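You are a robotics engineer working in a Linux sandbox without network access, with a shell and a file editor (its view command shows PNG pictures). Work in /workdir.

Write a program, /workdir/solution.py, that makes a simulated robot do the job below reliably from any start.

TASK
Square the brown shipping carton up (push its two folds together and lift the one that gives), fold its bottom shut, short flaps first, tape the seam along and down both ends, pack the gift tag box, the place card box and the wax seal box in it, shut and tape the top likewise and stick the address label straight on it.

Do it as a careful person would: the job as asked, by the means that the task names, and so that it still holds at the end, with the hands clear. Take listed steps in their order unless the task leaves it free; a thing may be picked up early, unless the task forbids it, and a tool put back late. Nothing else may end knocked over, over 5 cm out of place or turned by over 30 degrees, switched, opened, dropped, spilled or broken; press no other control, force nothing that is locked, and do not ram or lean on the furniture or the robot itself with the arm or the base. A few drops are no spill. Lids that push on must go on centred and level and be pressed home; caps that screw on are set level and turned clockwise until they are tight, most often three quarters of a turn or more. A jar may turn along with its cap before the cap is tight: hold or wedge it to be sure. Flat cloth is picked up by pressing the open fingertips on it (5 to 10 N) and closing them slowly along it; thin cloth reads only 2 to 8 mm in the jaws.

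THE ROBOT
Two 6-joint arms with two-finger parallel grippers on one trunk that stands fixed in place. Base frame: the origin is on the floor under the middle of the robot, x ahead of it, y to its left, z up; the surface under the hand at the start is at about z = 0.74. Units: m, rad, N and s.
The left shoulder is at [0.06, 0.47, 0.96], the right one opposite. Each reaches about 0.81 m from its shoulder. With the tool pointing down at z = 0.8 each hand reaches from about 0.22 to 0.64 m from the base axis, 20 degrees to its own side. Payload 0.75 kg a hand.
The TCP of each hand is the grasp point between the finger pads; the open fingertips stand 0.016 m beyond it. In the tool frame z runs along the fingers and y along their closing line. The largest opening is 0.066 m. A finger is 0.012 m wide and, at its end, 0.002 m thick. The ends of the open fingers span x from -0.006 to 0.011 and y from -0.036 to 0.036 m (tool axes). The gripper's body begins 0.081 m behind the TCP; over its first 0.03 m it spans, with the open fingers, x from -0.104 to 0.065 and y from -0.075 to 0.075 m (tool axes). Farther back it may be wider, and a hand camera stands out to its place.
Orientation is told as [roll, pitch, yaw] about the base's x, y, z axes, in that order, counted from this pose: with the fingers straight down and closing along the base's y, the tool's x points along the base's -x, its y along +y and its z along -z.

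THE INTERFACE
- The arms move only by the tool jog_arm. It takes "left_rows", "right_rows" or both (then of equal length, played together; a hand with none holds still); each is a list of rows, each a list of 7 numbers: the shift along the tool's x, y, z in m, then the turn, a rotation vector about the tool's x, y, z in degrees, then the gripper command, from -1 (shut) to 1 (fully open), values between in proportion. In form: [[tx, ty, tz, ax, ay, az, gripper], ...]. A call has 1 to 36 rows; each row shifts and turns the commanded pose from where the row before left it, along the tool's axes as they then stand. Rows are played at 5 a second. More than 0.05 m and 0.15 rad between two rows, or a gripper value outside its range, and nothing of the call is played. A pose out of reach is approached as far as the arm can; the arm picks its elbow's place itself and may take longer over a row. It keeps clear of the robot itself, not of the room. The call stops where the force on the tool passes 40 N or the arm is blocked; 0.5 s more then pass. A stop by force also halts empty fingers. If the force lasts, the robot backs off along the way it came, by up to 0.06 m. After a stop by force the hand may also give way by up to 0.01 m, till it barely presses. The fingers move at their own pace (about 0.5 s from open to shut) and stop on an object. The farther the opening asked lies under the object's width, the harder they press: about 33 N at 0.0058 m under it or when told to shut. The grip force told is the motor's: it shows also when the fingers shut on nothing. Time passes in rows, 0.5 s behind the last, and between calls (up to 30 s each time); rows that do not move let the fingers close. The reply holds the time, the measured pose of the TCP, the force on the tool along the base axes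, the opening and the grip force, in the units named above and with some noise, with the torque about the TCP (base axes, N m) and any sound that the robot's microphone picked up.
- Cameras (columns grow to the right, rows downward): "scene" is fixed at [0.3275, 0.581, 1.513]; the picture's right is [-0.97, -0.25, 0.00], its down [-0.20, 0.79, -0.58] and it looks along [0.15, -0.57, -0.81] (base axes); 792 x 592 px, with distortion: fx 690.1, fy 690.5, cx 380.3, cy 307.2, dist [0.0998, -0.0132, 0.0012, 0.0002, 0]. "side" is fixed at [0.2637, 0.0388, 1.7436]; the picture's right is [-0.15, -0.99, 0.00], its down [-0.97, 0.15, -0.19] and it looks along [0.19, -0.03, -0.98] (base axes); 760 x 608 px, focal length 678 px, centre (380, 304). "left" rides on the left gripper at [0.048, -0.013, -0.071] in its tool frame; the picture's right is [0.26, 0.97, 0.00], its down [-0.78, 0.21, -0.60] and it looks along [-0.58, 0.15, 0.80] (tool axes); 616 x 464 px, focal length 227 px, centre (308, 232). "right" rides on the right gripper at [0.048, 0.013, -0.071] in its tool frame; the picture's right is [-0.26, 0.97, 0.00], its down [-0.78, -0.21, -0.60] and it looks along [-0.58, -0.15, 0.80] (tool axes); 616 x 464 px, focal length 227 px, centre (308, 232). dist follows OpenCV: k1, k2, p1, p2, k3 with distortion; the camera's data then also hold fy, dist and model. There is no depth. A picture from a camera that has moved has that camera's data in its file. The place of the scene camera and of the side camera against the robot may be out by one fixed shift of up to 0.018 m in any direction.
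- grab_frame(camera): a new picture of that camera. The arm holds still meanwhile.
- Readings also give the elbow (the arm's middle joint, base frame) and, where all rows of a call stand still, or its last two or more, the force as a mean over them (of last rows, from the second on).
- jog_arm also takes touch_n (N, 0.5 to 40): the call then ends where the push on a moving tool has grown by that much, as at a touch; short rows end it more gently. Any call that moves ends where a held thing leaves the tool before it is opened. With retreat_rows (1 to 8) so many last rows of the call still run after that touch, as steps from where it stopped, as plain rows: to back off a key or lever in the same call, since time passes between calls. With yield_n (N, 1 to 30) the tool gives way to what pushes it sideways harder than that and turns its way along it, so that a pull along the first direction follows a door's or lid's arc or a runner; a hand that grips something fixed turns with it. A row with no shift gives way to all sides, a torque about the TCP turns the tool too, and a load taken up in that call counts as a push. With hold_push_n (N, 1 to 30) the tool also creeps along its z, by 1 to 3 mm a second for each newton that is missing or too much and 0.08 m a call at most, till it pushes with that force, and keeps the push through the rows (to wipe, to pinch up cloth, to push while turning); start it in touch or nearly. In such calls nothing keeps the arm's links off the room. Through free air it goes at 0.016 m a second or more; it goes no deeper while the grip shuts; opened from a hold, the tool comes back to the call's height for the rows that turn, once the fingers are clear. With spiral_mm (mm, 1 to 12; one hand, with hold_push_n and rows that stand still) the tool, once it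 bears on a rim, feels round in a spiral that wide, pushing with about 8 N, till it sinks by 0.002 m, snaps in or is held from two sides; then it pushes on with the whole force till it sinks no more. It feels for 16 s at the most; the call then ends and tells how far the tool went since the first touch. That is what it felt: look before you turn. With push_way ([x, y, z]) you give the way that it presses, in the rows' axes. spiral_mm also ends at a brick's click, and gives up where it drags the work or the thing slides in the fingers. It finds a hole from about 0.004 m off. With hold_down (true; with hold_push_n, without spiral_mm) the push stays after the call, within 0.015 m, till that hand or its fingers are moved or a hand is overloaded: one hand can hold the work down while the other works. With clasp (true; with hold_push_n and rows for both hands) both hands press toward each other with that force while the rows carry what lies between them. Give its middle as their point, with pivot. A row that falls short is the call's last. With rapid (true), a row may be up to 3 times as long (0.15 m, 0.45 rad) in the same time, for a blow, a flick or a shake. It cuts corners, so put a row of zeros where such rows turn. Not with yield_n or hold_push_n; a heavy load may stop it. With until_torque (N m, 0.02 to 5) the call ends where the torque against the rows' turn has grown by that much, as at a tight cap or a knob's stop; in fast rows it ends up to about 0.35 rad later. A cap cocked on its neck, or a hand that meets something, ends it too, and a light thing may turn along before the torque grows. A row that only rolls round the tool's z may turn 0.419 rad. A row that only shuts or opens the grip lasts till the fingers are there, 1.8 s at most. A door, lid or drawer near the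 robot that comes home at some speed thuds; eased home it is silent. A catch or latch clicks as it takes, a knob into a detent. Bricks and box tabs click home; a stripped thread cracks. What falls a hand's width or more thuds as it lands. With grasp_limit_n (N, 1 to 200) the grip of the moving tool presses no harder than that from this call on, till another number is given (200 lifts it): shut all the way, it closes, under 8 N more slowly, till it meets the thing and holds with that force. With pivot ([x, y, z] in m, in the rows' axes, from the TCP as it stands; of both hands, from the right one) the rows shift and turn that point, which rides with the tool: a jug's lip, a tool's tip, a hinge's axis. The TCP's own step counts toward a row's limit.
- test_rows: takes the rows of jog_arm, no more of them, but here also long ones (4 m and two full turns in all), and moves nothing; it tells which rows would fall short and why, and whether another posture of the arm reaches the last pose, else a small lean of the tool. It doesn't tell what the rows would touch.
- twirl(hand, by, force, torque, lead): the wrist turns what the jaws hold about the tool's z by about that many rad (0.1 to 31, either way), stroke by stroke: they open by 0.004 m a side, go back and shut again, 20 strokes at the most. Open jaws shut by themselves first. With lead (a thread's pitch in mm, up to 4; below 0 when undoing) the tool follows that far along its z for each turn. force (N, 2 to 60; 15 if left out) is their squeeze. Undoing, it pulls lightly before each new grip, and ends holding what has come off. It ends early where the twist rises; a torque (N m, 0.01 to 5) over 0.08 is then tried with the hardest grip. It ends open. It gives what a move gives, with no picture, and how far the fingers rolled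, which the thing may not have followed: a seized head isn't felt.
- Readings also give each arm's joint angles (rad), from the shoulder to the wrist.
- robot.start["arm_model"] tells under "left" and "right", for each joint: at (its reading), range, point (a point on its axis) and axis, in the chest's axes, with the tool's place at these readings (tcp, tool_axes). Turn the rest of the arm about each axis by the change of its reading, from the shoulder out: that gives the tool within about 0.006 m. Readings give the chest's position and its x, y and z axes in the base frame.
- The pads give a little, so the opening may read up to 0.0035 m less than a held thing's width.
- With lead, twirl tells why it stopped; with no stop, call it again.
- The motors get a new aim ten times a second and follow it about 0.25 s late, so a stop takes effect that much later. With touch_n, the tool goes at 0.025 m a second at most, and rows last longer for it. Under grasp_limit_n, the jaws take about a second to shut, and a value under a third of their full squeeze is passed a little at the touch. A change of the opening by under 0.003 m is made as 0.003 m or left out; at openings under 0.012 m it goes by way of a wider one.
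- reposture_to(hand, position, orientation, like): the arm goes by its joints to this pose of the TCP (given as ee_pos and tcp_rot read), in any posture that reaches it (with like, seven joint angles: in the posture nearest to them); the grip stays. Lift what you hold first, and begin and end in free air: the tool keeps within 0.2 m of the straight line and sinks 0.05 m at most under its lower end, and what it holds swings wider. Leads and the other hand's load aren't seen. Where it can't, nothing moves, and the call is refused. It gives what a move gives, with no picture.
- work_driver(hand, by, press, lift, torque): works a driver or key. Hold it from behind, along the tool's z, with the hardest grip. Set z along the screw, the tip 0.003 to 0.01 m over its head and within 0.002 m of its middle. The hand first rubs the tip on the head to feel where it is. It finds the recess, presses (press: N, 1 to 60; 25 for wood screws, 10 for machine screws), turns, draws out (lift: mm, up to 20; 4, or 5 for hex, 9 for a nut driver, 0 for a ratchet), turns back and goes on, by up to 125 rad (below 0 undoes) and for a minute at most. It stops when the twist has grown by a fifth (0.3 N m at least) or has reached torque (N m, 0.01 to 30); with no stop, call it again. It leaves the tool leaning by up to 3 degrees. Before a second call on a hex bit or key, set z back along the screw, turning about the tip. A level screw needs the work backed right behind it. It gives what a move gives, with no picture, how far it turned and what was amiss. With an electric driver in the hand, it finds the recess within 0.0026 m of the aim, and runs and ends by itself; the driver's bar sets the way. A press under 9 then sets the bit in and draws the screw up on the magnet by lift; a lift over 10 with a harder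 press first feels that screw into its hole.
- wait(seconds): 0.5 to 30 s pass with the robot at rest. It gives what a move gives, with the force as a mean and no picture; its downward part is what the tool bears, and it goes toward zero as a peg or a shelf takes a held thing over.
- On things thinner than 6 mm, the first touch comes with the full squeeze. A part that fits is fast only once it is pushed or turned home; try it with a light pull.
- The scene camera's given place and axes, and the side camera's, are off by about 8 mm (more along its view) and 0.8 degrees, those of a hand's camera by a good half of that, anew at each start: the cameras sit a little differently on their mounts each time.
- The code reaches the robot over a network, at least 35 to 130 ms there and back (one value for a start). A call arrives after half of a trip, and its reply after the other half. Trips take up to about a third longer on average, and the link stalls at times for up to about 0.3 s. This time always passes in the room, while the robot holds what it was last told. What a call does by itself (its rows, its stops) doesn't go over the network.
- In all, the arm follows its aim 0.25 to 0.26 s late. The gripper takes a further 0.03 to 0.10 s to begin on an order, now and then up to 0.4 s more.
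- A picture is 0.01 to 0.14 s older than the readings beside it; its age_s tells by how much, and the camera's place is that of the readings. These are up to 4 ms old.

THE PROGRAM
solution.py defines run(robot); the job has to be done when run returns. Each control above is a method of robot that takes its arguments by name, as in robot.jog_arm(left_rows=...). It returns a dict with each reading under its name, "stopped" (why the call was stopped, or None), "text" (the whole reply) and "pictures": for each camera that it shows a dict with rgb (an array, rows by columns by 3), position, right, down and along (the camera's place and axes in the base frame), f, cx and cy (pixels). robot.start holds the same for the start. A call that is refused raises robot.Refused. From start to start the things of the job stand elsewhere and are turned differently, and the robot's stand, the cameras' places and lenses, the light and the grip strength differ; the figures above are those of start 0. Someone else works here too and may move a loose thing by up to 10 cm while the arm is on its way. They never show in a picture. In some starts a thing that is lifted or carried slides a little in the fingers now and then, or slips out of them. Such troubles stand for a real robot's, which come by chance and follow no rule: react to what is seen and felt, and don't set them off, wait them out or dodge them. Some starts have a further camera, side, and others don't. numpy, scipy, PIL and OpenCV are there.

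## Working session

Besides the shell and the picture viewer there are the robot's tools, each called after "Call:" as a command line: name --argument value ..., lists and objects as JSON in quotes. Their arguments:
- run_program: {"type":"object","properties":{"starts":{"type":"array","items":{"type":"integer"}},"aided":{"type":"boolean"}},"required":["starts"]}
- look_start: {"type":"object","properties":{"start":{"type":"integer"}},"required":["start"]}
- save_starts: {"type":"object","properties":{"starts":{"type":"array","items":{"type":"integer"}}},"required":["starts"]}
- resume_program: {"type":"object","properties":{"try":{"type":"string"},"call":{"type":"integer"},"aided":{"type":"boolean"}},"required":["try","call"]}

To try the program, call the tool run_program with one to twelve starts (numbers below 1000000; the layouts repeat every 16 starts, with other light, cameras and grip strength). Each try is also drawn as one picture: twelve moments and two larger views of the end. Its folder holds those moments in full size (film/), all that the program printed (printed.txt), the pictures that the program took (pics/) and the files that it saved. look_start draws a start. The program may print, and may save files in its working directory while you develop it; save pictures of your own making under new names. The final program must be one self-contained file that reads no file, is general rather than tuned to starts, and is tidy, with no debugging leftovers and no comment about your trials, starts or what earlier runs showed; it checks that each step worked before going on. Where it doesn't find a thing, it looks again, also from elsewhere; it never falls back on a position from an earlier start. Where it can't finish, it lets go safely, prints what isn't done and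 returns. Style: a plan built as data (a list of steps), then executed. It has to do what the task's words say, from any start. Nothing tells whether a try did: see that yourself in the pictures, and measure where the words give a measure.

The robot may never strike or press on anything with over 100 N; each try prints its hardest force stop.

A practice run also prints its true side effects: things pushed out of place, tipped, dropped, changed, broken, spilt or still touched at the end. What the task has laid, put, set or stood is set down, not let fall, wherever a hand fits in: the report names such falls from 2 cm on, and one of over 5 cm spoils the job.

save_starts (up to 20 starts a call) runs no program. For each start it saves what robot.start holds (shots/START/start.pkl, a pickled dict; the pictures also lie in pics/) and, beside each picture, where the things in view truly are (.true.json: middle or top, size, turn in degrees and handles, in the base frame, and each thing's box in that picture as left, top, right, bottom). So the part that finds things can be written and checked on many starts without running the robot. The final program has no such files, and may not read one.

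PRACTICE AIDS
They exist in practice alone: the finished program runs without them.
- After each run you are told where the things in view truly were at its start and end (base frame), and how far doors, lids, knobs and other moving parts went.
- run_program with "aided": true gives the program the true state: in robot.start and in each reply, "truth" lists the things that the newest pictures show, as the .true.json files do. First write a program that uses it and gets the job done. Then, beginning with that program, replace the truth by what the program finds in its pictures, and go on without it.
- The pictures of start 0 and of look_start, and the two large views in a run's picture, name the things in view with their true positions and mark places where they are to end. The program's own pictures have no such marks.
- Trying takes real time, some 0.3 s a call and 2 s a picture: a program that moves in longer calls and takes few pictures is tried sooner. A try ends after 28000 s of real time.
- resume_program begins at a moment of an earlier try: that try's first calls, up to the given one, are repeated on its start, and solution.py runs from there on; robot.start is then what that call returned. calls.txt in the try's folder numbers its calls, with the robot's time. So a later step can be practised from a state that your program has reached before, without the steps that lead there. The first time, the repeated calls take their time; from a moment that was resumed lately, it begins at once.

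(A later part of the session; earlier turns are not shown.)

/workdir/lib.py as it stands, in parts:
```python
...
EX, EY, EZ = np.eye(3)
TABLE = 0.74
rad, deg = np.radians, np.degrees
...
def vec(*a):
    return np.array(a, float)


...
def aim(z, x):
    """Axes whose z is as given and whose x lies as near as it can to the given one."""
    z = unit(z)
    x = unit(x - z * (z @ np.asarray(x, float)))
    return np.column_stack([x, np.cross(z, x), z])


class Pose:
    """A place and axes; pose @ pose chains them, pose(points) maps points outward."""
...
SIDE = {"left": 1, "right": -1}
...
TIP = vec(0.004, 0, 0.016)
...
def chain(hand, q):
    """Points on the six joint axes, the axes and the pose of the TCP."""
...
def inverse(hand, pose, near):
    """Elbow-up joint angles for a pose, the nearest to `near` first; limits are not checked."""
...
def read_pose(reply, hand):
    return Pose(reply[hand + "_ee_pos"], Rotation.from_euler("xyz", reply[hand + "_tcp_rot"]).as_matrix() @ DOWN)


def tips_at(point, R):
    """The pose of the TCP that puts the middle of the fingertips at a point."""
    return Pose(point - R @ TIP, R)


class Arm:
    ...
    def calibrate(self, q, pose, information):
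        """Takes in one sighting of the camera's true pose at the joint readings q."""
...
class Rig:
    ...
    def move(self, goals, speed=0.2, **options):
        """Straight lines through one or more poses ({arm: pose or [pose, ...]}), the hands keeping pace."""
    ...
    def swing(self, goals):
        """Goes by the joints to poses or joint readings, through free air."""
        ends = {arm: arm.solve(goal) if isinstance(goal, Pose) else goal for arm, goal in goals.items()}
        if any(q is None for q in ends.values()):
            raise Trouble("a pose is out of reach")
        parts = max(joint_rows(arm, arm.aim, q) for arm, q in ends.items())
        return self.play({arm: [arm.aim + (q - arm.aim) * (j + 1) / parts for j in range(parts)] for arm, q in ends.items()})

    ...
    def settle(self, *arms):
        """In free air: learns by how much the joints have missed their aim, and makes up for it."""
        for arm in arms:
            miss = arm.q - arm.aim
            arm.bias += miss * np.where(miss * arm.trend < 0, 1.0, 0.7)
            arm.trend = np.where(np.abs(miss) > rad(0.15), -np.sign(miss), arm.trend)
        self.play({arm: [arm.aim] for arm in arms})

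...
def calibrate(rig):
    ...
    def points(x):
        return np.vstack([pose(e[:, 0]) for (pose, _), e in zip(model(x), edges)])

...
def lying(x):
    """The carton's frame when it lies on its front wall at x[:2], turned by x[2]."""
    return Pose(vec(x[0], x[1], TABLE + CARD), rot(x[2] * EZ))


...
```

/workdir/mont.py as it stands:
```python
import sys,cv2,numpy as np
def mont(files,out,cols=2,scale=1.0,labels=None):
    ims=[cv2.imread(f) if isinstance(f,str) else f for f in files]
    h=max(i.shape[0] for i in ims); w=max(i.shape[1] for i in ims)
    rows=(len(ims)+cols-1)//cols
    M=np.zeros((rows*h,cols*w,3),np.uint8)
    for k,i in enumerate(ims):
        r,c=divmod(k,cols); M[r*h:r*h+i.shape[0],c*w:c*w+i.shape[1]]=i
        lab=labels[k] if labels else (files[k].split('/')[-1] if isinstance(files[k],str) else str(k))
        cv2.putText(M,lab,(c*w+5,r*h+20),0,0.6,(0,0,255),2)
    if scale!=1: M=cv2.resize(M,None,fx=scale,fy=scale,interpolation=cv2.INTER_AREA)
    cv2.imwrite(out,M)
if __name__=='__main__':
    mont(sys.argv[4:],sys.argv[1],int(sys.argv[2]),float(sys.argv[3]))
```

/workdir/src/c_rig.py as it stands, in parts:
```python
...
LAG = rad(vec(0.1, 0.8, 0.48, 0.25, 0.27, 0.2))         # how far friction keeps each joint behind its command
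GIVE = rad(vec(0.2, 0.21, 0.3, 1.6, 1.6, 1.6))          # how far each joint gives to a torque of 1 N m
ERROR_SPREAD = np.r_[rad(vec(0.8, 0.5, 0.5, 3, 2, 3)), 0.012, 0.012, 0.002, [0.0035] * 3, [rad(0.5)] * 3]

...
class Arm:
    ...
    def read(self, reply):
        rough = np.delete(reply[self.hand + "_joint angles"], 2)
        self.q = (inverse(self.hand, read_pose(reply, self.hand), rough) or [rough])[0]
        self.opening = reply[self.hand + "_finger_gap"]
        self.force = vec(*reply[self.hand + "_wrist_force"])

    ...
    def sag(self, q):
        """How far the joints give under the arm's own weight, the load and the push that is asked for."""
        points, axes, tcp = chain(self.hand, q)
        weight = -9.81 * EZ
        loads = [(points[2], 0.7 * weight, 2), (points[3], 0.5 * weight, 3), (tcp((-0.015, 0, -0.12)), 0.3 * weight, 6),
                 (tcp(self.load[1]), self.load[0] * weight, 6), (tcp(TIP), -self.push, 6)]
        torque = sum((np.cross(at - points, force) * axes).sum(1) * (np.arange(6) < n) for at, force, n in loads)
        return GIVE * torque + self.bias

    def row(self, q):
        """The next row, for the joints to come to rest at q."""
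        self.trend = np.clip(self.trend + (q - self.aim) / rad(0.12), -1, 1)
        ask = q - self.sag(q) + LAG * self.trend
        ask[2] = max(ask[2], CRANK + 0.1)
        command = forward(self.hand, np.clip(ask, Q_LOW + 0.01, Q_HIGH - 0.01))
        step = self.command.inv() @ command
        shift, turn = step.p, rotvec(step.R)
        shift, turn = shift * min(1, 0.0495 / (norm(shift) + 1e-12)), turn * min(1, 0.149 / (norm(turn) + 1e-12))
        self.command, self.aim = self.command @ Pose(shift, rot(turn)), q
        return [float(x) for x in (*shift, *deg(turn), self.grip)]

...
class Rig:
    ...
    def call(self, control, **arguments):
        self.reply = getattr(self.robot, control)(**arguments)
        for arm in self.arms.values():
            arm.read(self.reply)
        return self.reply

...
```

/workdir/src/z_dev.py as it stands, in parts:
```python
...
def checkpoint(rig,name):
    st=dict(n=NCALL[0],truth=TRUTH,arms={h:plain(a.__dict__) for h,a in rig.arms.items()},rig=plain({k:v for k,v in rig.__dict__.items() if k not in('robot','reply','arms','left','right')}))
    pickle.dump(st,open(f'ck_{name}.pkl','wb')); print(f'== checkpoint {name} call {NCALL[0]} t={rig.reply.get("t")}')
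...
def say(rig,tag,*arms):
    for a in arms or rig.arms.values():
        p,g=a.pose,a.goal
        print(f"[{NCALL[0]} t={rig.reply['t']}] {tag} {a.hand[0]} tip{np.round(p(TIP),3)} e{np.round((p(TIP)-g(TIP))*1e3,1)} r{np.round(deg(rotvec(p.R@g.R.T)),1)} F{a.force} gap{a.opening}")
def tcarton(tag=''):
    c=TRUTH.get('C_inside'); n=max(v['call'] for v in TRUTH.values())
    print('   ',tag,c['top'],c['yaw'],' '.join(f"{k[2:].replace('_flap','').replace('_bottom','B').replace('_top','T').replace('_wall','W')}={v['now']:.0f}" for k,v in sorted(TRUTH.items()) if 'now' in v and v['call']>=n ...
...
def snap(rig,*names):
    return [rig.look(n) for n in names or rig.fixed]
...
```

```bash
cd /workdir; d=$(ls -d runs/* | tail -1); echo $d; cat $d/out.txt; ls $d/im
```

```text
runs/010_start8
0.0 0.24 [array([ 0.9112,  0.8544,  0.7439, -0.5512,  0.9466,  0.9365])]
-0.14 0.24 [array([ 0.7082,  0.4966,  1.3537, -0.5302,  0.8242,  0.7905]), array([ 0.6562,  0.4292,  1.4849, -0.4142,  0.5889,  0.9182]), array([ 0.759 ,  0.578 ,  1.2283, -0.6496,  1.0321,  0.645 ])]
[37 t=48.9] above l tip[0.395 0.08  0.758] e[-1.7 -0.1 -2.5] r[-0.1  0.  -0. ] F[ 2.3 -2.5  1.5] gap0.059
[37 t=48.9] above r tip[ 0.452 -0.313  0.759] e[ 0.9 -0.4 -0.6] r[-0.1 -0.3  0.4] F[-8.  -0.6  2.8] gap0.0
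[38 t=50.0] down l tip[0.398 0.081 0.741] e[1.1 0.4 9.4] r[-0.4 -0.3  0.4] F[-11.2  11.4  21.9] gap0.058
[38 t=50.0] down r tip[ 0.455 -0.313  0.739] e[ 3.6 -0.1  1.3] r[ 0.2 -0.1  0.2] F[-13.   -3.4  13. ] gap0.0
     [0.383, -0.049, 0.818] -82.0 backB=0 backT=0 backW=178 frontB=0 frontT=0 leftB=0 leftT=0 leftW=2 rightW=2
[42 t=51.9] squeeze l tip[0.398 0.081 0.741] e[1.5 0.3 9.4] r[-0.6 -0.2  0.7] F[-10.2  10.9  21.6] gap0.0574
[42 t=51.9] squeeze r tip[ 0.459 -0.305  0.74 ] e[ 12.8 -27.3   1.6] r[-0.1 -0.1 -3.1] F[-10.9 -15.7  19.1] gap0.0
     [0.383, -0.049, 0.818] -82.0 backB=0 backT=0 backW=178 frontB=0 frontT=0 leftB=0 leftT=0 leftW=2 rightW=2
     [0.383, -0.049, 0.818] -82.0 backB=0 backT=0 backW=178 frontB=0 frontT=0 leftB=0 leftT=0 leftW=2 rightW=2
[44 t=53.2] arc8 l tip[0.404 0.082 0.742] e[7.4 1.2 9.9] r[-1.  -0.7  0.9] F[-3.6  7.7 17.8] gap0.059
[44 t=53.2] arc8 r tip[ 0.45  -0.281  0.755] e[  5.2 -10.2  -3.5] r[-0.2 -0.  -0.6] F[ 9.1 -1.2 -7.1] gap0.0
     [0.373, -0.035, 0.823] -81.0 backB=0 backT=0 backW=178 frontB=0 frontT=0 leftB=0 leftT=0 leftW=2 rightW=2
     [0.372, -0.035, 0.823] -81.0 backB=0 backT=0 backW=178 frontB=0 frontT=0 leftB=0 leftT=0 leftW=2 rightT=-0 rightW=2
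[46 t=54.3] arc16 l tip[0.405 0.082 0.742] e[8.4 2.  9.7] r[-1.  -0.7  0.9] F[-3.2  6.7 16.7] gap0.059
[46 t=54.3] arc16 r tip[ 0.45  -0.279  0.773] e[  5.2 -12.   -3.8] r[-0.5  0.1 -0.7] F[ 8.5 -2.4 -5.5] gap0.0
     [0.37, -0.031, 0.828] -81.0 backB=0 backT=0 backW=178 frontT=0 leftB=0 leftT=0 leftW=2 rightT=-0 rightW=2
     [0.37, -0.031, 0.828] -81.0 backB=0 backT=0 backW=178 frontT=0 leftB=0 leftT=0 leftW=2 rightT=-0 rightW=2
[48 t=55.8] arc30 l tip[0.406 0.083 0.742] e[9.2 2.3 9.7] r[-1.  -0.7  0.8] F[-3.5  7.2 17.4] gap0.0592
[48 t=55.8] arc30 r tip[ 0.452 -0.273  0.804] e[  8.9 -19.2  -3.2] r[-0.4 -0.3 -1.7] F[ 6.6 -6.4 -4.3] gap0.0
     [0.369, -0.023, 0.836] -80.0 backB=0 backT=0 backW=178 frontT=0 leftB=0 leftT=0 leftW=2 rightT=-0 rightW=2
     [0.369, -0.023, 0.836] -80.0 backB=0 backT=0 backW=178 frontT=0 leftB=0 leftT=0 leftW=2 rightT=-0 rightW=2
[50 t=57.3] arc45 l tip[0.406 0.083 0.742] e[9.3 2.5 9.6] r[-1.  -0.7  1. ] F[-4.9  7.6 18.1] gap0.0592
[50 t=57.3] arc45 r tip[ 0.46  -0.264  0.836] e[ 19.7 -30.8   1. ] r[-0.9 -1.3 -3. ] F[  1.9 -12.1  -1.8] gap0.0
     [0.37, -0.015, 0.844] -79.0 backB=0 backT=0 backW=178 frontT=0 leftB=0 leftT=0 leftW=2 rightT=-0 rightW=2
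     [0.37, -0.015, 0.844] -79.0 backB=0 backT=0 backW=178 frontT=0 leftB=0 leftT=0 leftW=2 rightB=-0 rightT=-0 rightW=2
== checkpoint a45 call 51 t=57.3
[52 t=59.0] off l tip[0.405 0.081 0.742] e[8.6 0.7 9.9] r[-1.2 -0.7  1.1] F[-3.5  5.2 15.4] gap0.059
[52 t=59.0] off r tip[ 0.457 -0.333  0.835] e[ 3.  -0.4 -0.8] r[-0.2 -0.2  0.1] F[-7.2  0.8  1.1] gap0.0
     [0.372, -0.04, 0.818] -81.0 backW=178 frontB=0 frontT=0 leftB=0 leftT=0 leftW=2 rightW=2
     [0.372, -0.04, 0.818] -81.0 backW=178 frontB=0 frontT=0 leftB=0 leftT=0 leftW=2 rightW=2
030_left.png
033_right.png
039_scene.png
040_left.png
041_right.png
043_scene.png
045_scene.png
047_scene.png
049_scene.png
051_scene.png
053_scene.png
054_side.png
056_scene.png
```

```bash
cd /workdir; d=runs/010_start8/im; python3 mont.py v/a.png 2 1.5 $d/030_left.png $d/033_right.png; python3 mont.py v/b.png 2 1 $d/040_left.png $d/041_right.png $d/043_scene.png $d/051_scene.png
```

```text
(no output)
```

View /workdir/v/a.png

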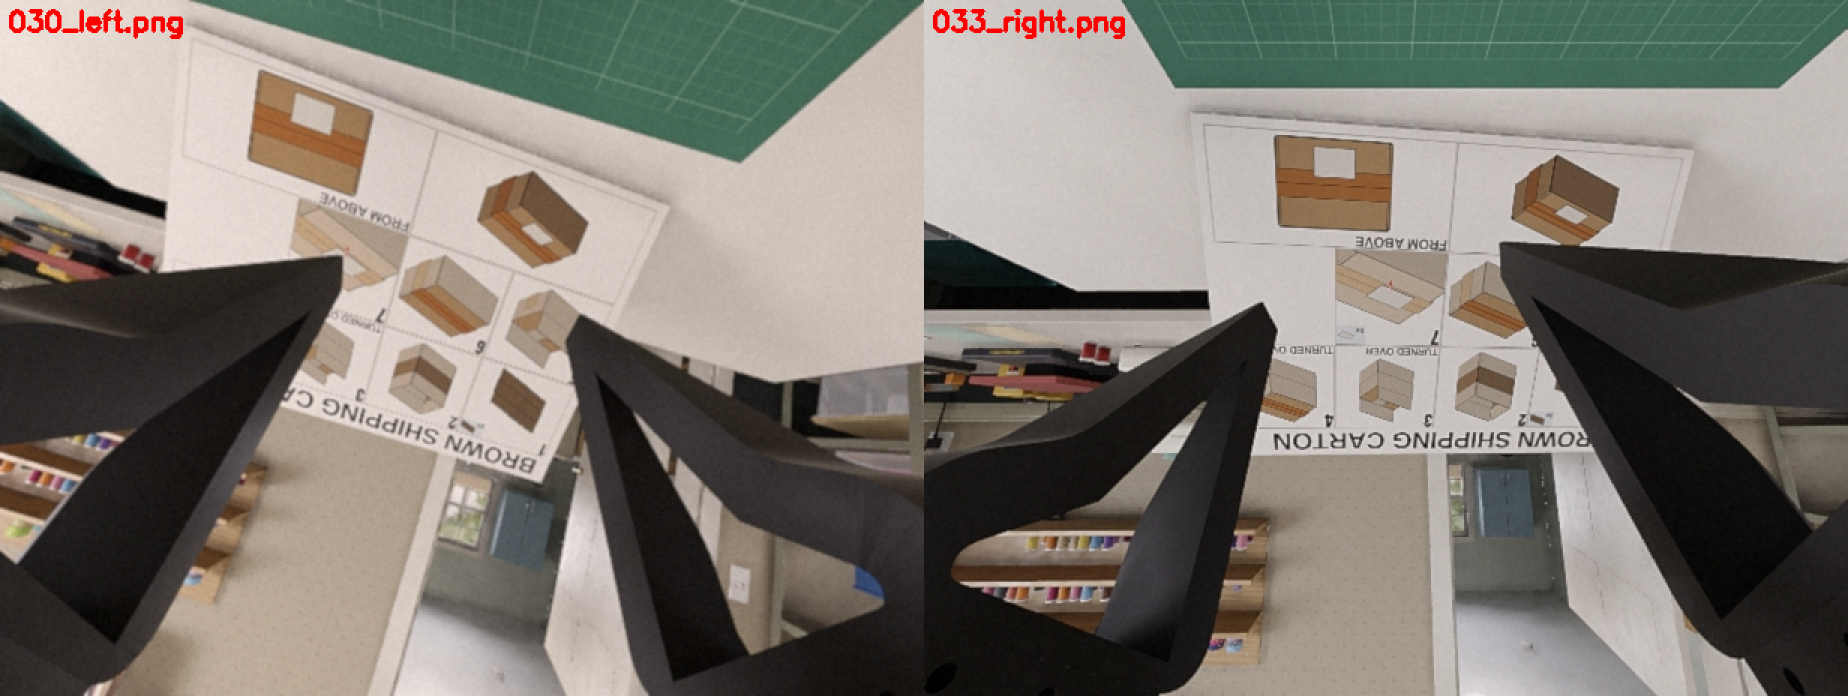

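View /workdir/v/b.png

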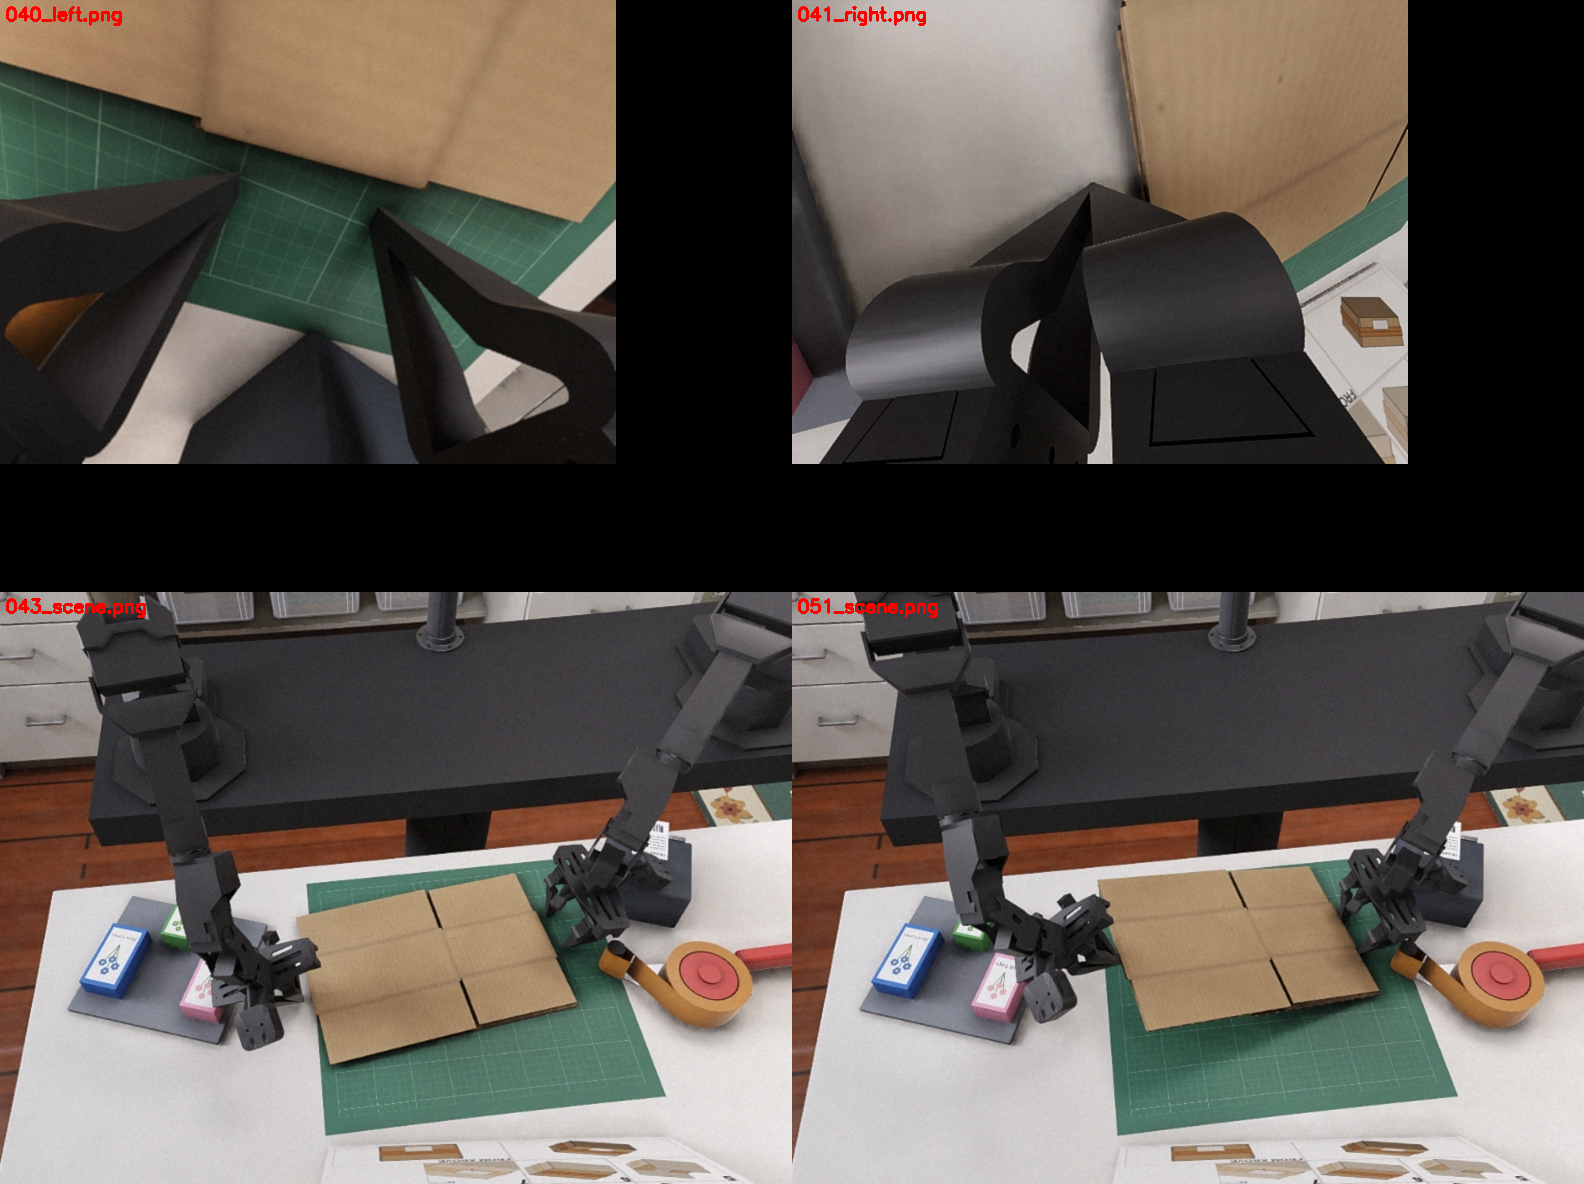

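```bash
cd /workdir
cat > e.py <<'EOF'
RESUME='/workdir/runs/008_start8/ck_cal.pkl'
def main(rig):
    L,R=rig.left,rig.right
    C=lying(rig.flat); u,v=C.R[:,0],C.R[:,1]; o=vec(*C.p[:2],TABLE)
    def tilt(d,t): return d*np.sin(rad(t))-EZ*np.cos(rad(t))
    RL=aim(tilt(u,8),u)
    def RR(t): return aim(tilt(-u,t),-v)
    pl=o-0.116*u; pr=o+0.268*u
    L.grip=0.6; R.grip=-1
    rig.swing({L:tips_at(pl+0.08*EZ,RL),R:tips_at(pr+0.08*EZ,RR(12))})
    rig.move({L:tips_at(pl+0.02*EZ,RL),R:tips_at(pr+0.02*EZ,RR(12))}); rig.settle(L,R); say(rig,'above')
    rig.move({L:tips_at(pl-0.004*EZ,RL),R:tips_at(pr+0.003*EZ,RR(12))},0.05); say(rig,'down'); snap(rig,'side'); tcarton()
    for F in (5,10,15,20,25,30,34):
        L.push=F*u; R.push=-F*u
        rig.move({R:tips_at(o+0.254*u+0.003*EZ,RR(12)),L:L.goal},0.04); say(rig,f'squeeze{F}'); tcarton(); print(TRUTH['C_left_wall']['now'])
        if TRUTH['C_left_wall']['now']>4: break
    snap(rig,'scene','right','left')
    checkpoint(rig,'sq')
EOF
./mk e.py
```

```text
(no output)
```

Call:
resume_program --try "008_start8" --call 28 --aided true

```text
start 8: the program ran to its end; ended at 43 s after 14 calls; force stops 0; side effects: order is still touched; order left is still touched; order back is still touched; picture: runs/011_start8/film.png
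truly, at the start (base frame, m): gift tag box middle [0.448, -0.432, 0.764], turned -111.0 degrees; brown shipping carton inside top [0.383, -0.049, 0.818], turned -82.0 degrees; place card box middle [0.387, -0.563, 0.763], turned -111.0 degrees; wax seal box middle [0.343, -0.469, 0.766], turned -111.0 degrees; address label middle [0.301, 0.236, 0.815], turned -111.0 degrees; brown shipping carton left bottom flap middle [0.339, -0.024, 0.748], turned to 0.0 degrees (shut 90.0, open 0.0); brown shipping carton left wall middle [0.418, -0.013, 0.748], turned to 2.0 degrees (shut 90.0, open 0.0); brown shipping carton front bottom flap middle [0.339, -0.055, 0.742], turned to 0.0 degrees (shut 90.0, open 0.0); brown shipping carton back bottom flap middle [0.36, -0.203, 0.751], turned to 0.0 degrees (shut 90.0, open 0.0); brown shipping carton left top flap middle [0.497, -0.002, 0.748], turned to 0.0 degrees (shut 90.0, open 0.0); brown shipping carton back wall middle [0.443, -0.192, 0.751], turned to 178.0 degrees (shut 90.0, open 0.0); brown shipping carton front top flap middle [0.505, -0.032, 0.742], turned to 0.0 degrees (shut 90.0, open 0.0); label feeder middle [0.343, 0.22, 0.777], turned -111.0 degrees; order board middle [0.393, -0.491, 0.744], turned -111.0 degrees; brown shipping carton back top flap middle [0.526, -0.18, 0.751], turned to 0.0 degrees (shut 90.0, open 0.0); red tape gun middle [0.516, 0.278, 0.769], turned -88.0 degrees
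truly, at the end (base frame, m): brown shipping carton middle [0.439, -0.052, 0.744], turned -83.0 degrees; gift tag box middle [0.448, -0.432, 0.764], turned -111.0 degrees; brown shipping carton inside top [0.4, -0.058, 0.821], turned -83.0 degrees; place card box middle [0.387, -0.563, 0.763], turned -111.0 degrees; wax seal box middle [0.343, -0.469, 0.766], turned -111.0 degrees; address label middle [0.301, 0.236, 0.815], turned -111.0 degrees; brown shipping carton right wall middle [0.46, -0.231, 0.746], turned to 4.4 degrees (shut 90.0, open 0.0); brown shipping carton left wall middle [0.435, -0.022, 0.754], turned to 4.4 degrees (shut 90.0, open 0.0); brown shipping carton left top flap middle [0.515, -0.013, 0.754], turned to 0.0 degrees (shut 90.0, open 0.0); brown shipping carton right top flap middle [0.539, -0.222, 0.746], turned to 0.0 degrees (shut 90.0, open 0.0); brown shipping carton back wall middle [0.456, -0.201, 0.756], turned to 175.6 degrees (shut 90.0, open 0.0); brown shipping carton right bottom flap middle [0.38, -0.24, 0.746], turned to -0.0 degrees (shut 90.0, open 0.0); brown shipping carton left bottom flap middle [0.356, -0.032, 0.754], turned to 0.0 degrees (shut 90.0, open 0.0); brown shipping carton back top flap middle [0.539, -0.191, 0.756], turned to 0.0 degrees (shut 90.0, open 0.0); brown shipping carton front top flap middle [0.522, -0.043, 0.744], turned to 0.1 degrees (shut 90.0, open 0.0); brown shipping carton back bottom flap middle [0.373, -0.211, 0.756], turned to 0.0 degrees (shut 90.0, open 0.0)
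truly, parts that move: brown shipping carton left bottom flap turns from 90 (shut) to 0 (open) degrees: 0 at the start, 0 to 0 on the way, 0 at the end; brown shipping carton left wall turns from 90 (shut) to 0 (open) degrees: 2 at the start, 2 to 4.4 on the way, 4.4 at the end; brown shipping carton front bottom flap turns from 90 (shut) to 0 (open) degrees: 0 at the start, 0 to 0 on the way, 0 at the end; brown shipping carton back bottom flap turns from 90 (shut) to 0 (open) degrees: 0 at the start, 0 to 0 on the way, 0 at the end; brown shipping carton left top flap turns from 90 (shut) to 0 (open) degrees: 0 at the start, 0 to 0 on the way, 0 at the end; brown shipping carton back wall turns from 90 (shut) to 0 (open) degrees: 178 at the start, 175.6 to 178 on the way, 175.6 at the end; brown shipping carton front top flap turns from 90 (shut) to 0 (open) degrees: 0 at the start, 0 to 0.1 on the way, 0.1 at the end; brown shipping carton back top flap turns from 90 (shut) to 0 (open) degrees: 0 at the start, 0 to 0 on the way, 0 at the end
```

```bash
cd /workdir; cat > last <<'EOF'
#!/bin/bash
cd /workdir; for d in $(ls -d runs/* | tail -${1:-1}); do echo "## $d"; cat $d/out.txt; ls $d/im | tr '\n' ' '; echo; done
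EOF
chmod +x last; ./last
```

```text
## runs/011_start8
[31 t=36.2] above l tip[0.396 0.074 0.758] e[-1.6 -0.1 -2.4] r[-0.1  0.2 -0.2] F[ 8.  -9.5 -4.3] gap0.0529
[31 t=36.2] above r tip[ 0.45  -0.306  0.759] e[ 0.3 -0.  -1.1] r[ 0.2 -0.  -0.2] F[2.1 1.  3.1] gap0.0
[32 t=37.4] down l tip[0.396 0.075 0.741] e[-1.   0.7  5.4] r[0.1 0.2 0.4] F[-7.5  8.5 13.6] gap0.0524
[32 t=37.4] down r tip[ 0.45  -0.307  0.743] e[ 0.  -0.9  0.5] r[ 0.1 -0.2 -0.3] F[0.7 0.5 3.5] gap0.0
     [0.383, -0.049, 0.818] -82.0 backB=0 backT=0 backW=178 frontB=0 frontT=0 leftB=0 leftT=0 leftW=2
[34 t=38.5] squeeze5 l tip[0.4   0.072 0.741] e[ 3.  -2.8  5.4] r[-0.9 -0.3  1.3] F[-8.7 11.3 12. ] gap0.0522
[34 t=38.5] squeeze5 r tip[ 0.452 -0.293  0.745] e[ 3.8 -0.6  2.3] r[ 0.5 -0.3 -1.4] F[-6.3 -4.6  2.8] gap0.0
     [0.382, -0.046, 0.819] -82.0 backB=0 backT=0 backW=178 frontB=0 frontT=0 leftB=0 leftT=0 leftW=2
2.0
[35 t=39.2] squeeze10 l tip[0.408 0.069 0.742] e[10.4 -5.3  5.8] r[-2.5 -1.4  1.2] F[-7.1 13.   6.7] gap0.0529
[35 t=39.2] squeeze10 r tip[ 0.454 -0.296  0.746] e[ 6.1 -3.7  2.7] r[ 0.9 -0.4 -2.1] F[-4.2 -7.2  3.3] gap0.0
     [0.382, -0.05, 0.819] -81.0 backB=0 backT=0 backW=178 frontB=0 frontT=0 leftB=0 leftT=0 leftW=2
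2.0
[36 t=40.0] squeeze15 l tip[0.412 0.067 0.742] e[15.1 -7.7  6.5] r[-3.5 -2.2  0.9] F[-9.3 17.5  4.1] gap0.0529
[36 t=40.0] squeeze15 r tip[ 0.456 -0.298  0.746] e[ 7.6 -5.8  3.1] r[ 1.6 -0.2 -3.1] F[ -5.6 -11.4   2.9] gap0.0
     [0.384, -0.052, 0.819] -81.0 backB=0 backT=0 backW=178 frontB=0 frontT=0 leftB=0 leftT=0 leftW=2
2.0
[37 t=40.8] squeeze20 l tip[0.418 0.064 0.744] e[ 20.3 -10.9   7.8] r[-4.6 -2.9  0.7] F[-11.1  22.5   3.9] gap0.0531
[37 t=40.8] squeeze20 r tip[ 0.457 -0.301  0.747] e[ 9.3 -9.   3.7] r[ 1.9  0.1 -4. ] F[ -2.1 -13.8   3.3] gap0.0
     [0.387, -0.055, 0.819] -81.0 backB=0 backT=0 backW=178 frontB=0 frontT=0 leftB=0 leftT=0 leftW=2
2.0
[38 t=41.7] squeeze25 l tip[0.424 0.062 0.746] e[ 27.1 -12.5  10.1] r[-5.5 -3.8  1.1] F[-10.2  24.4   2.4] gap0.0529
[38 t=41.7] squeeze25 r tip[ 0.459 -0.303  0.748] e[ 11.1 -10.9   4.9] r[ 2.6  0.4 -4.8] F[ -3.2 -16.6   2.9] gap0.0
     [0.392, -0.057, 0.82] -82.0 backB=0 backT=0 backW=176 frontB=0 frontT=0 leftB=0 leftT=0 leftW=3
3.4
[39 t=42.6] squeeze30 l tip[0.433 0.062 0.748] e[ 35.9 -12.9  12.4] r[-6.6 -4.8  1.8] F[-7.2 22.5  1.5] gap0.0529
[39 t=42.6] squeeze30 r tip[ 0.461 -0.305  0.748] e[ 12.5 -13.1   5.4] r[ 2.9  0.5 -5.6] F[ -3.9 -20.9   2.7] gap0.0
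     [0.399, -0.058, 0.821] -83.0 backB=0 backT=0 backW=176 frontB=0 frontT=0 leftB=0 leftT=0 leftW=4
4.3
== checkpoint sq call 42 t=42.6
033_side.png 040_scene.png 041_right.png 042_left.png 
```

```bash
cd /workdir; cat > t.py <<'EOF'
from lib import *
import glob
for hand in SIDE:
  D=[];T=[];G=[];Q=[]
  for f in ['runs/008_start8','runs/010_start8','runs/011_start8']:
    for e in pickle.load(open(f+'/log.pkl','rb')):
        r=e['rep']
        if hand+'_ee_pos' not in r or not e['arms']: continue
        q=inverse(hand,read_pose(r,hand),np.delete(r[hand+'_joint angles'],2))[0]
        qc=inverse(hand,Pose(*e['arms'][hand]['cmd']),q)[0]
        P,A,tcp=chain(hand,q)
        F,M=vec(*r[hand+'_wrist_force']),vec(*r[hand+'_wrist_torque'])
        tau=((np.cross(tcp.p-P,F)+M)*A).sum(1)
        w=-9.81*EZ
        g=[(np.cross(at-P,w)*A).sum(1)*(np.arange(6)<n) for at,n in ((P[2],2),(P[3],3),(tcp.p,6),(tcp((0.1,0,0)),6))]
        D.append(deg(q-qc));T.append(tau);G.append(g)
  D,T,G=map(np.array,(D,T,G))
  print(hand,len(D))
  for j in range(6):
    X=np.c_[T[:,j],G[:,:,j]]
    c=np.linalg.lstsq(X,D[:,j],rcond=1e-4)[0]
    print(j,'deg/Nm',round(c[0],3),'grav kg',c[1:]/c[0],'res',round((D[:,j]-X@c).std(),3),'range',D[:,j].min().round(2),D[:,j].max().round(2),T[:,j].min().round(2),T[:,j].max().round(2))
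EOF
python3 t.py
```

```text
left 57
0 deg/Nm 0.687 grav kg [0. 0. 0. 0.] res 0.366 range -4.04 0.58 -4.78 1.51
1 deg/Nm 0.21 grav kg [-0.41    1.103   0.6081 -0.6482] res 0.397 range -0.95 2.26 -8.01 4.03
2 deg/Nm 0.164 grav kg [-0.      1.8835 -0.2325 -0.8228] res 0.314 range -0.58 1.83 -3.19 8.84
3 deg/Nm 0.885 grav kg [0.     0.     0.283  0.1029] res 0.247 range -2.22 0.35 -2.08 0.32
4 deg/Nm 0.179 grav kg [-0.      0.      2.202   1.2534] res 0.318 range -0.52 1.83 -2.12 4.92
5 deg/Nm 3.694 grav kg [ 0.      0.     -0.     -0.0604] res 0.314 range -2.48 1.01 -0.75 0.16
right 57
0 deg/Nm 0.751 grav kg [0. 0. 0. 0.] res 0.35 range -6.04 0.82 -7.79 1.45
1 deg/Nm 0.365 grav kg [ 0.2762 -1.4666  2.3449 -0.8142] res 0.441 range -0.27 2.5 -5.1 2.02
2 deg/Nm 0.152 grav kg [-0.      4.2657 -3.247   0.7484] res 0.213 range -0.12 1.27 -2.52 2.79
3 deg/Nm 0.823 grav kg [-0.      0.      0.1267  0.1267] res 0.268 range -2.96 0.7 -3.17 0.48
4 deg/Nm 0.197 grav kg [0.     0.     1.1504 0.6814] res 0.289 range -0.71 0.89 -2.29 2.62
5 deg/Nm 2.375 grav kg [ 0.      0.     -0.     -0.0912] res 0.282 range -1.19 0.88 -0.39 0.08
```

```bash
cd /workdir; cat > fitarm.py <<'EOF'
from lib import *
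import glob,sys
D=[];T=[];G=[];S=[]
for hand in SIDE:
  for f in sys.argv[1:]:
    prev=None; s=np.zeros(6)
    for e in pickle.load(open(f+'/log.pkl','rb')):
        r=e['rep']
        if hand+'_ee_pos' not in r or not e['arms']: continue
        q=inverse(hand,read_pose(r,hand),np.delete(r[hand+'_joint angles'],2))[0]
        qc=inverse(hand,Pose(*e['arms'][hand]['cmd']),q)[0]
        if e['name']=='jog_arm' and hand not in e['hands'] or r['stopped']: continue
        P,A,tcp=chain(hand,q)
        F,M=vec(*r[hand+'_wrist_force']),vec(*r[hand+'_wrist_torque'])
        tau=((np.cross(tcp.p-P,F)+M)*A).sum(1)
        w=-9.81*EZ
        g=[(np.cross(at-P,w)*A).sum(1)*(np.arange(6)<n) for at,n in ((P[2],2),(P[3],3),(tcp((-0.015,0,-0.12)),6))]
        D.append(deg(q-qc));T.append(tau);G.append(g);S.append(e['arms'][hand]['trend'])
D,T,G,S=map(np.array,(D,T,G,S))
print(len(D))
for j in range(6):
    X=np.c_[T[:,j],S[:,j],G[:,:,j]@vec(0.7,0.5,0.3)]
    c=least_squares(lambda c:D[:,j]-X@c,np.zeros(3),loss='soft_l1',f_scale=0.1).x
    print(j,'deg/Nm',round(c[0],3),'lag',c[1].round(2),'grav',c[2].round(3),'res',round((D[:,j]-X@c).std(),3),round(np.median(abs(D[:,j]-X@c)),3),'range',D[:,j].min().round(2),D[:,j].max().round(2),T[:,j].min().round(2),T[:,j].max().round(2))
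EOF
python3 fitarm.py runs/008_start8 runs/010_start8 runs/011_start8
```

```text
86
0 deg/Nm 0.762 lag -0.05 grav 0.0 res 0.405 0.166 range -6.04 0.82 -7.79 1.51
1 deg/Nm 0.163 lag -0.57 grav 0.203 res 0.242 0.198 range -0.95 2.5 -7.76 4.03
2 deg/Nm 0.143 lag -0.17 grav 0.179 res 0.293 0.129 range -0.58 1.83 -3.19 8.84
3 deg/Nm 0.854 lag -0.13 grav 1.338 res 0.282 0.152 range -2.96 0.7 -3.17 0.48
4 deg/Nm 0.141 lag -0.32 grav 1.919 res 0.325 0.17 range -0.71 1.83 -2.29 4.92
5 deg/Nm 3.299 lag -0.17 grav 7.071 res 0.304 0.163 range -2.48 1.01 -0.75 0.16
```

```bash
cd /workdir; python3 - <<'EOF'
s=open('src/c_rig.py').read()
s=s.replace("""GIVE = rad(vec(0.2, 0.21, 0.3, 1.6, 1.6, 1.6))          # how far each joint gives to a torque of 1 N m
""","""DROOP = rad(vec(0, 0.21, 0.3, 1.6, 1.6, 1.6))           # how far each joint sinks for 1 N m of the arm's own weight
GIVE = rad(vec(0.76, 0.18, 0.16, 0.85, 0.16, 3.0))      # how far each joint gives to 1 N m from outside
""")
old=s[s.index("        weight = -9.81 * EZ\n"):s.index("    def row(self")]
new='''
        def torque(at, force, joints=6):
            return (np.cross(at - points, force) * axes).sum(1) * (np.arange(6) < joints)

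        weight = -9.81 * EZ
        own = torque(points[2], 0.7 * weight, 2) + torque(points[3], 0.5 * weight, 3) + torque(tcp((-0.015, 0, -0.12)), 0.3 * weight)
        return DROOP * own + GIVE * (torque(tcp(self.load[1]), self.load[0] * weight) - torque(tcp(TIP), self.push)) + self.bias

'''
s=s.replace(old,new)
open('src/c_rig.py','w').write(s)
EOF
cat > e.py <<'EOF'
RESUME='/workdir/runs/008_start8/ck_cal.pkl'
def main(rig):
    L,R=rig.left,rig.right
    C=lying(rig.flat); u,v=C.R[:,0],C.R[:,1]; o=vec(*C.p[:2],TABLE)
    def tilt(d,t): return d*np.sin(rad(t))-EZ*np.cos(rad(t))
    RL=aim(tilt(u,8),u)
    def RR(t): return aim(tilt(-u,t),-v)
    pl=o-0.116*u; pr=o+0.268*u
    L.grip=0.6; R.grip=-1
    rig.swing({L:tips_at(pl+0.08*EZ,RL),R:tips_at(pr+0.08*EZ,RR(12))})
    rig.move({L:tips_at(pl+0.02*EZ,RL),R:tips_at(pr+0.02*EZ,RR(12))}); rig.settle(L,R); say(rig,'above')
    rig.move({L:tips_at(pl-0.002*EZ,RL),R:tips_at(pr+0.002*EZ,RR(12))},0.05); say(rig,'down'); snap(rig,'side'); tcarton()
    def th(): return TRUTH['C_left_wall']['now']
    def arc(t): return o+(0.109+0.15*np.cos(rad(t)))*u+(0.15*np.sin(rad(t))-0.003)*EZ
    GL=tips_at(o-0.113*u-0.002*EZ,RL)
    for F,t in ((4,2),(8,2),(8,5),(11,5),(14,5),(17,5),(20,5),(23,5),(26,5)):
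        L.push=F*u; R.push=-F*u
        rig.move({R:tips_at(arc(t),RR(12)),L:GL},0.04); say(rig,f'squeeze{F}'); tcarton(th())
        if th()>3.5: break
    snap(rig,'scene','right','left','side')
    for F,t in ((F*0.9,8),(F*0.7,12),(F*0.5,20),(6,30),(5,40)):
        L.push=F*u; R.push=-F*u
        rig.move({R:tips_at(arc(t),RR(12+t*0.3)),L:GL},0.04); say(rig,f'lift{t}'); tcarton(th())
    snap(rig,'scene','side')
    checkpoint(rig,'sq')
    L.push=R.push=np.zeros(3)
    rig.move({R:R.goal+0.06*u,L:GL},0.1); say(rig,'off'); tcarton(th()); rig.call('wait',seconds=3); tcarton(th())
EOF
./mk e.py; sed -n '/def sag/,/def row/p' src/c_rig.py
```

```text
    def sag(self, q):
        """How far the joints give under the arm's own weight, the load and the push that is asked for."""
        points, axes, tcp = chain(self.hand, q)

        def torque(at, force, joints=6):
            return (np.cross(at - points, force) * axes).sum(1) * (np.arange(6) < joints)

        weight = -9.81 * EZ
        own = torque(points[2], 0.7 * weight, 2) + torque(points[3], 0.5 * weight, 3) + torque(tcp((-0.015, 0, -0.12)), 0.3 * weight)
        return DROOP * own + GIVE * (torque(tcp(self.load[1]), self.load[0] * weight) - torque(tcp(TIP), self.push)) + self.bias

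    def row(self, q):
```

Call:
resume_program --try "008_start8" --call 28 --aided true

```text
start 8: the program ran to its end; ended at 57 s after 27 calls; force stops 0; side effects: none; picture: runs/012_start8/film.png
truly, at the start (base frame, m): gift tag box middle [0.448, -0.432, 0.764], turned -111.0 degrees; brown shipping carton inside top [0.383, -0.049, 0.818], turned -82.0 degrees; place card box middle [0.387, -0.563, 0.763], turned -111.0 degrees; wax seal box middle [0.343, -0.469, 0.766], turned -111.0 degrees; address label middle [0.301, 0.236, 0.815], turned -111.0 degrees; brown shipping carton left bottom flap middle [0.339, -0.024, 0.748], turned to 0.0 degrees (shut 90.0, open 0.0); brown shipping carton left wall middle [0.418, -0.013, 0.748], turned to 2.0 degrees (shut 90.0, open 0.0); brown shipping carton front bottom flap middle [0.339, -0.055, 0.742], turned to 0.0 degrees (shut 90.0, open 0.0); brown shipping carton back bottom flap middle [0.36, -0.203, 0.751], turned to 0.0 degrees (shut 90.0, open 0.0); brown shipping carton left top flap middle [0.497, -0.002, 0.748], turned to 0.0 degrees (shut 90.0, open 0.0); brown shipping carton back wall middle [0.443, -0.192, 0.751], turned to 178.0 degrees (shut 90.0, open 0.0); brown shipping carton front top flap middle [0.505, -0.032, 0.742], turned to 0.0 degrees (shut 90.0, open 0.0); label feeder middle [0.343, 0.22, 0.777], turned -111.0 degrees; order board middle [0.393, -0.491, 0.744], turned -111.0 degrees; brown shipping carton back top flap middle [0.526, -0.18, 0.751], turned to 0.0 degrees (shut 90.0, open 0.0); red tape gun middle [0.516, 0.278, 0.769], turned -88.0 degrees
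truly, at the end (base frame, m): brown shipping carton middle [0.428, -0.076, 0.742], turned -83.0 degrees; gift tag box middle [0.448, -0.432, 0.764], turned -111.0 degrees; brown shipping carton inside top [0.388, -0.081, 0.818], turned -83.0 degrees; place card box middle [0.387, -0.563, 0.763], turned -111.0 degrees; wax seal box middle [0.343, -0.469, 0.766], turned -111.0 degrees; address label middle [0.301, 0.236, 0.815], turned -111.0 degrees; brown shipping carton left wall middle [0.424, -0.046, 0.748], turned to 2.0 degrees (shut 90.0, open 0.0); brown shipping carton right wall middle [0.451, -0.254, 0.744], turned to 2.0 degrees (shut 90.0, open 0.0); brown shipping carton left top flap middle [0.503, -0.035, 0.748], turned to 0.0 degrees (shut 90.0, open 0.0); brown shipping carton left bottom flap middle [0.345, -0.056, 0.748], turned to 0.0 degrees (shut 90.0, open 0.0); brown shipping carton back wall middle [0.447, -0.224, 0.751], turned to 178.0 degrees (shut 90.0, open 0.0); label feeder middle [0.343, 0.22, 0.777], turned -111.0 degrees; brown shipping carton right bottom flap middle [0.371, -0.264, 0.744], turned to -0.0 degrees (shut 90.0, open 0.0); brown shipping carton back top flap middle [0.53, -0.213, 0.751], turned to 0.0 degrees (shut 90.0, open 0.0); brown shipping carton front top flap middle [0.511, -0.065, 0.742], turned to 0.2 degrees (shut 90.0, open 0.0); brown shipping carton front bottom flap middle [0.345, -0.086, 0.742], turned to 0.0 degrees (shut 90.0, open 0.0)
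truly, parts that move: brown shipping carton left bottom flap turns from 90 (shut) to 0 (open) degrees: 0 at the start, 0 to 0 on the way, 0 at the end; brown shipping carton left wall turns from 90 (shut) to 0 (open) degrees: 2 at the start, 2 to 2 on the way, 2 at the end; brown shipping carton front bottom flap turns from 90 (shut) to 0 (open) degrees: 0 at the start, 0 to 0 on the way, 0 at the end; brown shipping carton back bottom flap turns from 90 (shut) to 0 (open) degrees: 0 at the start, 0 to 0 on the way, 0 at the end; brown shipping carton left top flap turns from 90 (shut) to 0 (open) degrees: 0 at the start, 0 to 0 on the way, 0 at the end; brown shipping carton back wall turns from 90 (shut) to 0 (open) degrees: 178 at the start, 178 to 178 on the way, 178 at the end; brown shipping carton front top flap turns from 90 (shut) to 0 (open) degrees: 0 at the start, 0 to 0.2 on the way, 0.2 at the end; brown shipping carton back top flap turns from 90 (shut) to 0 (open) degrees: 0 at the start, 0 to 0 on the way, 0 at the end
```

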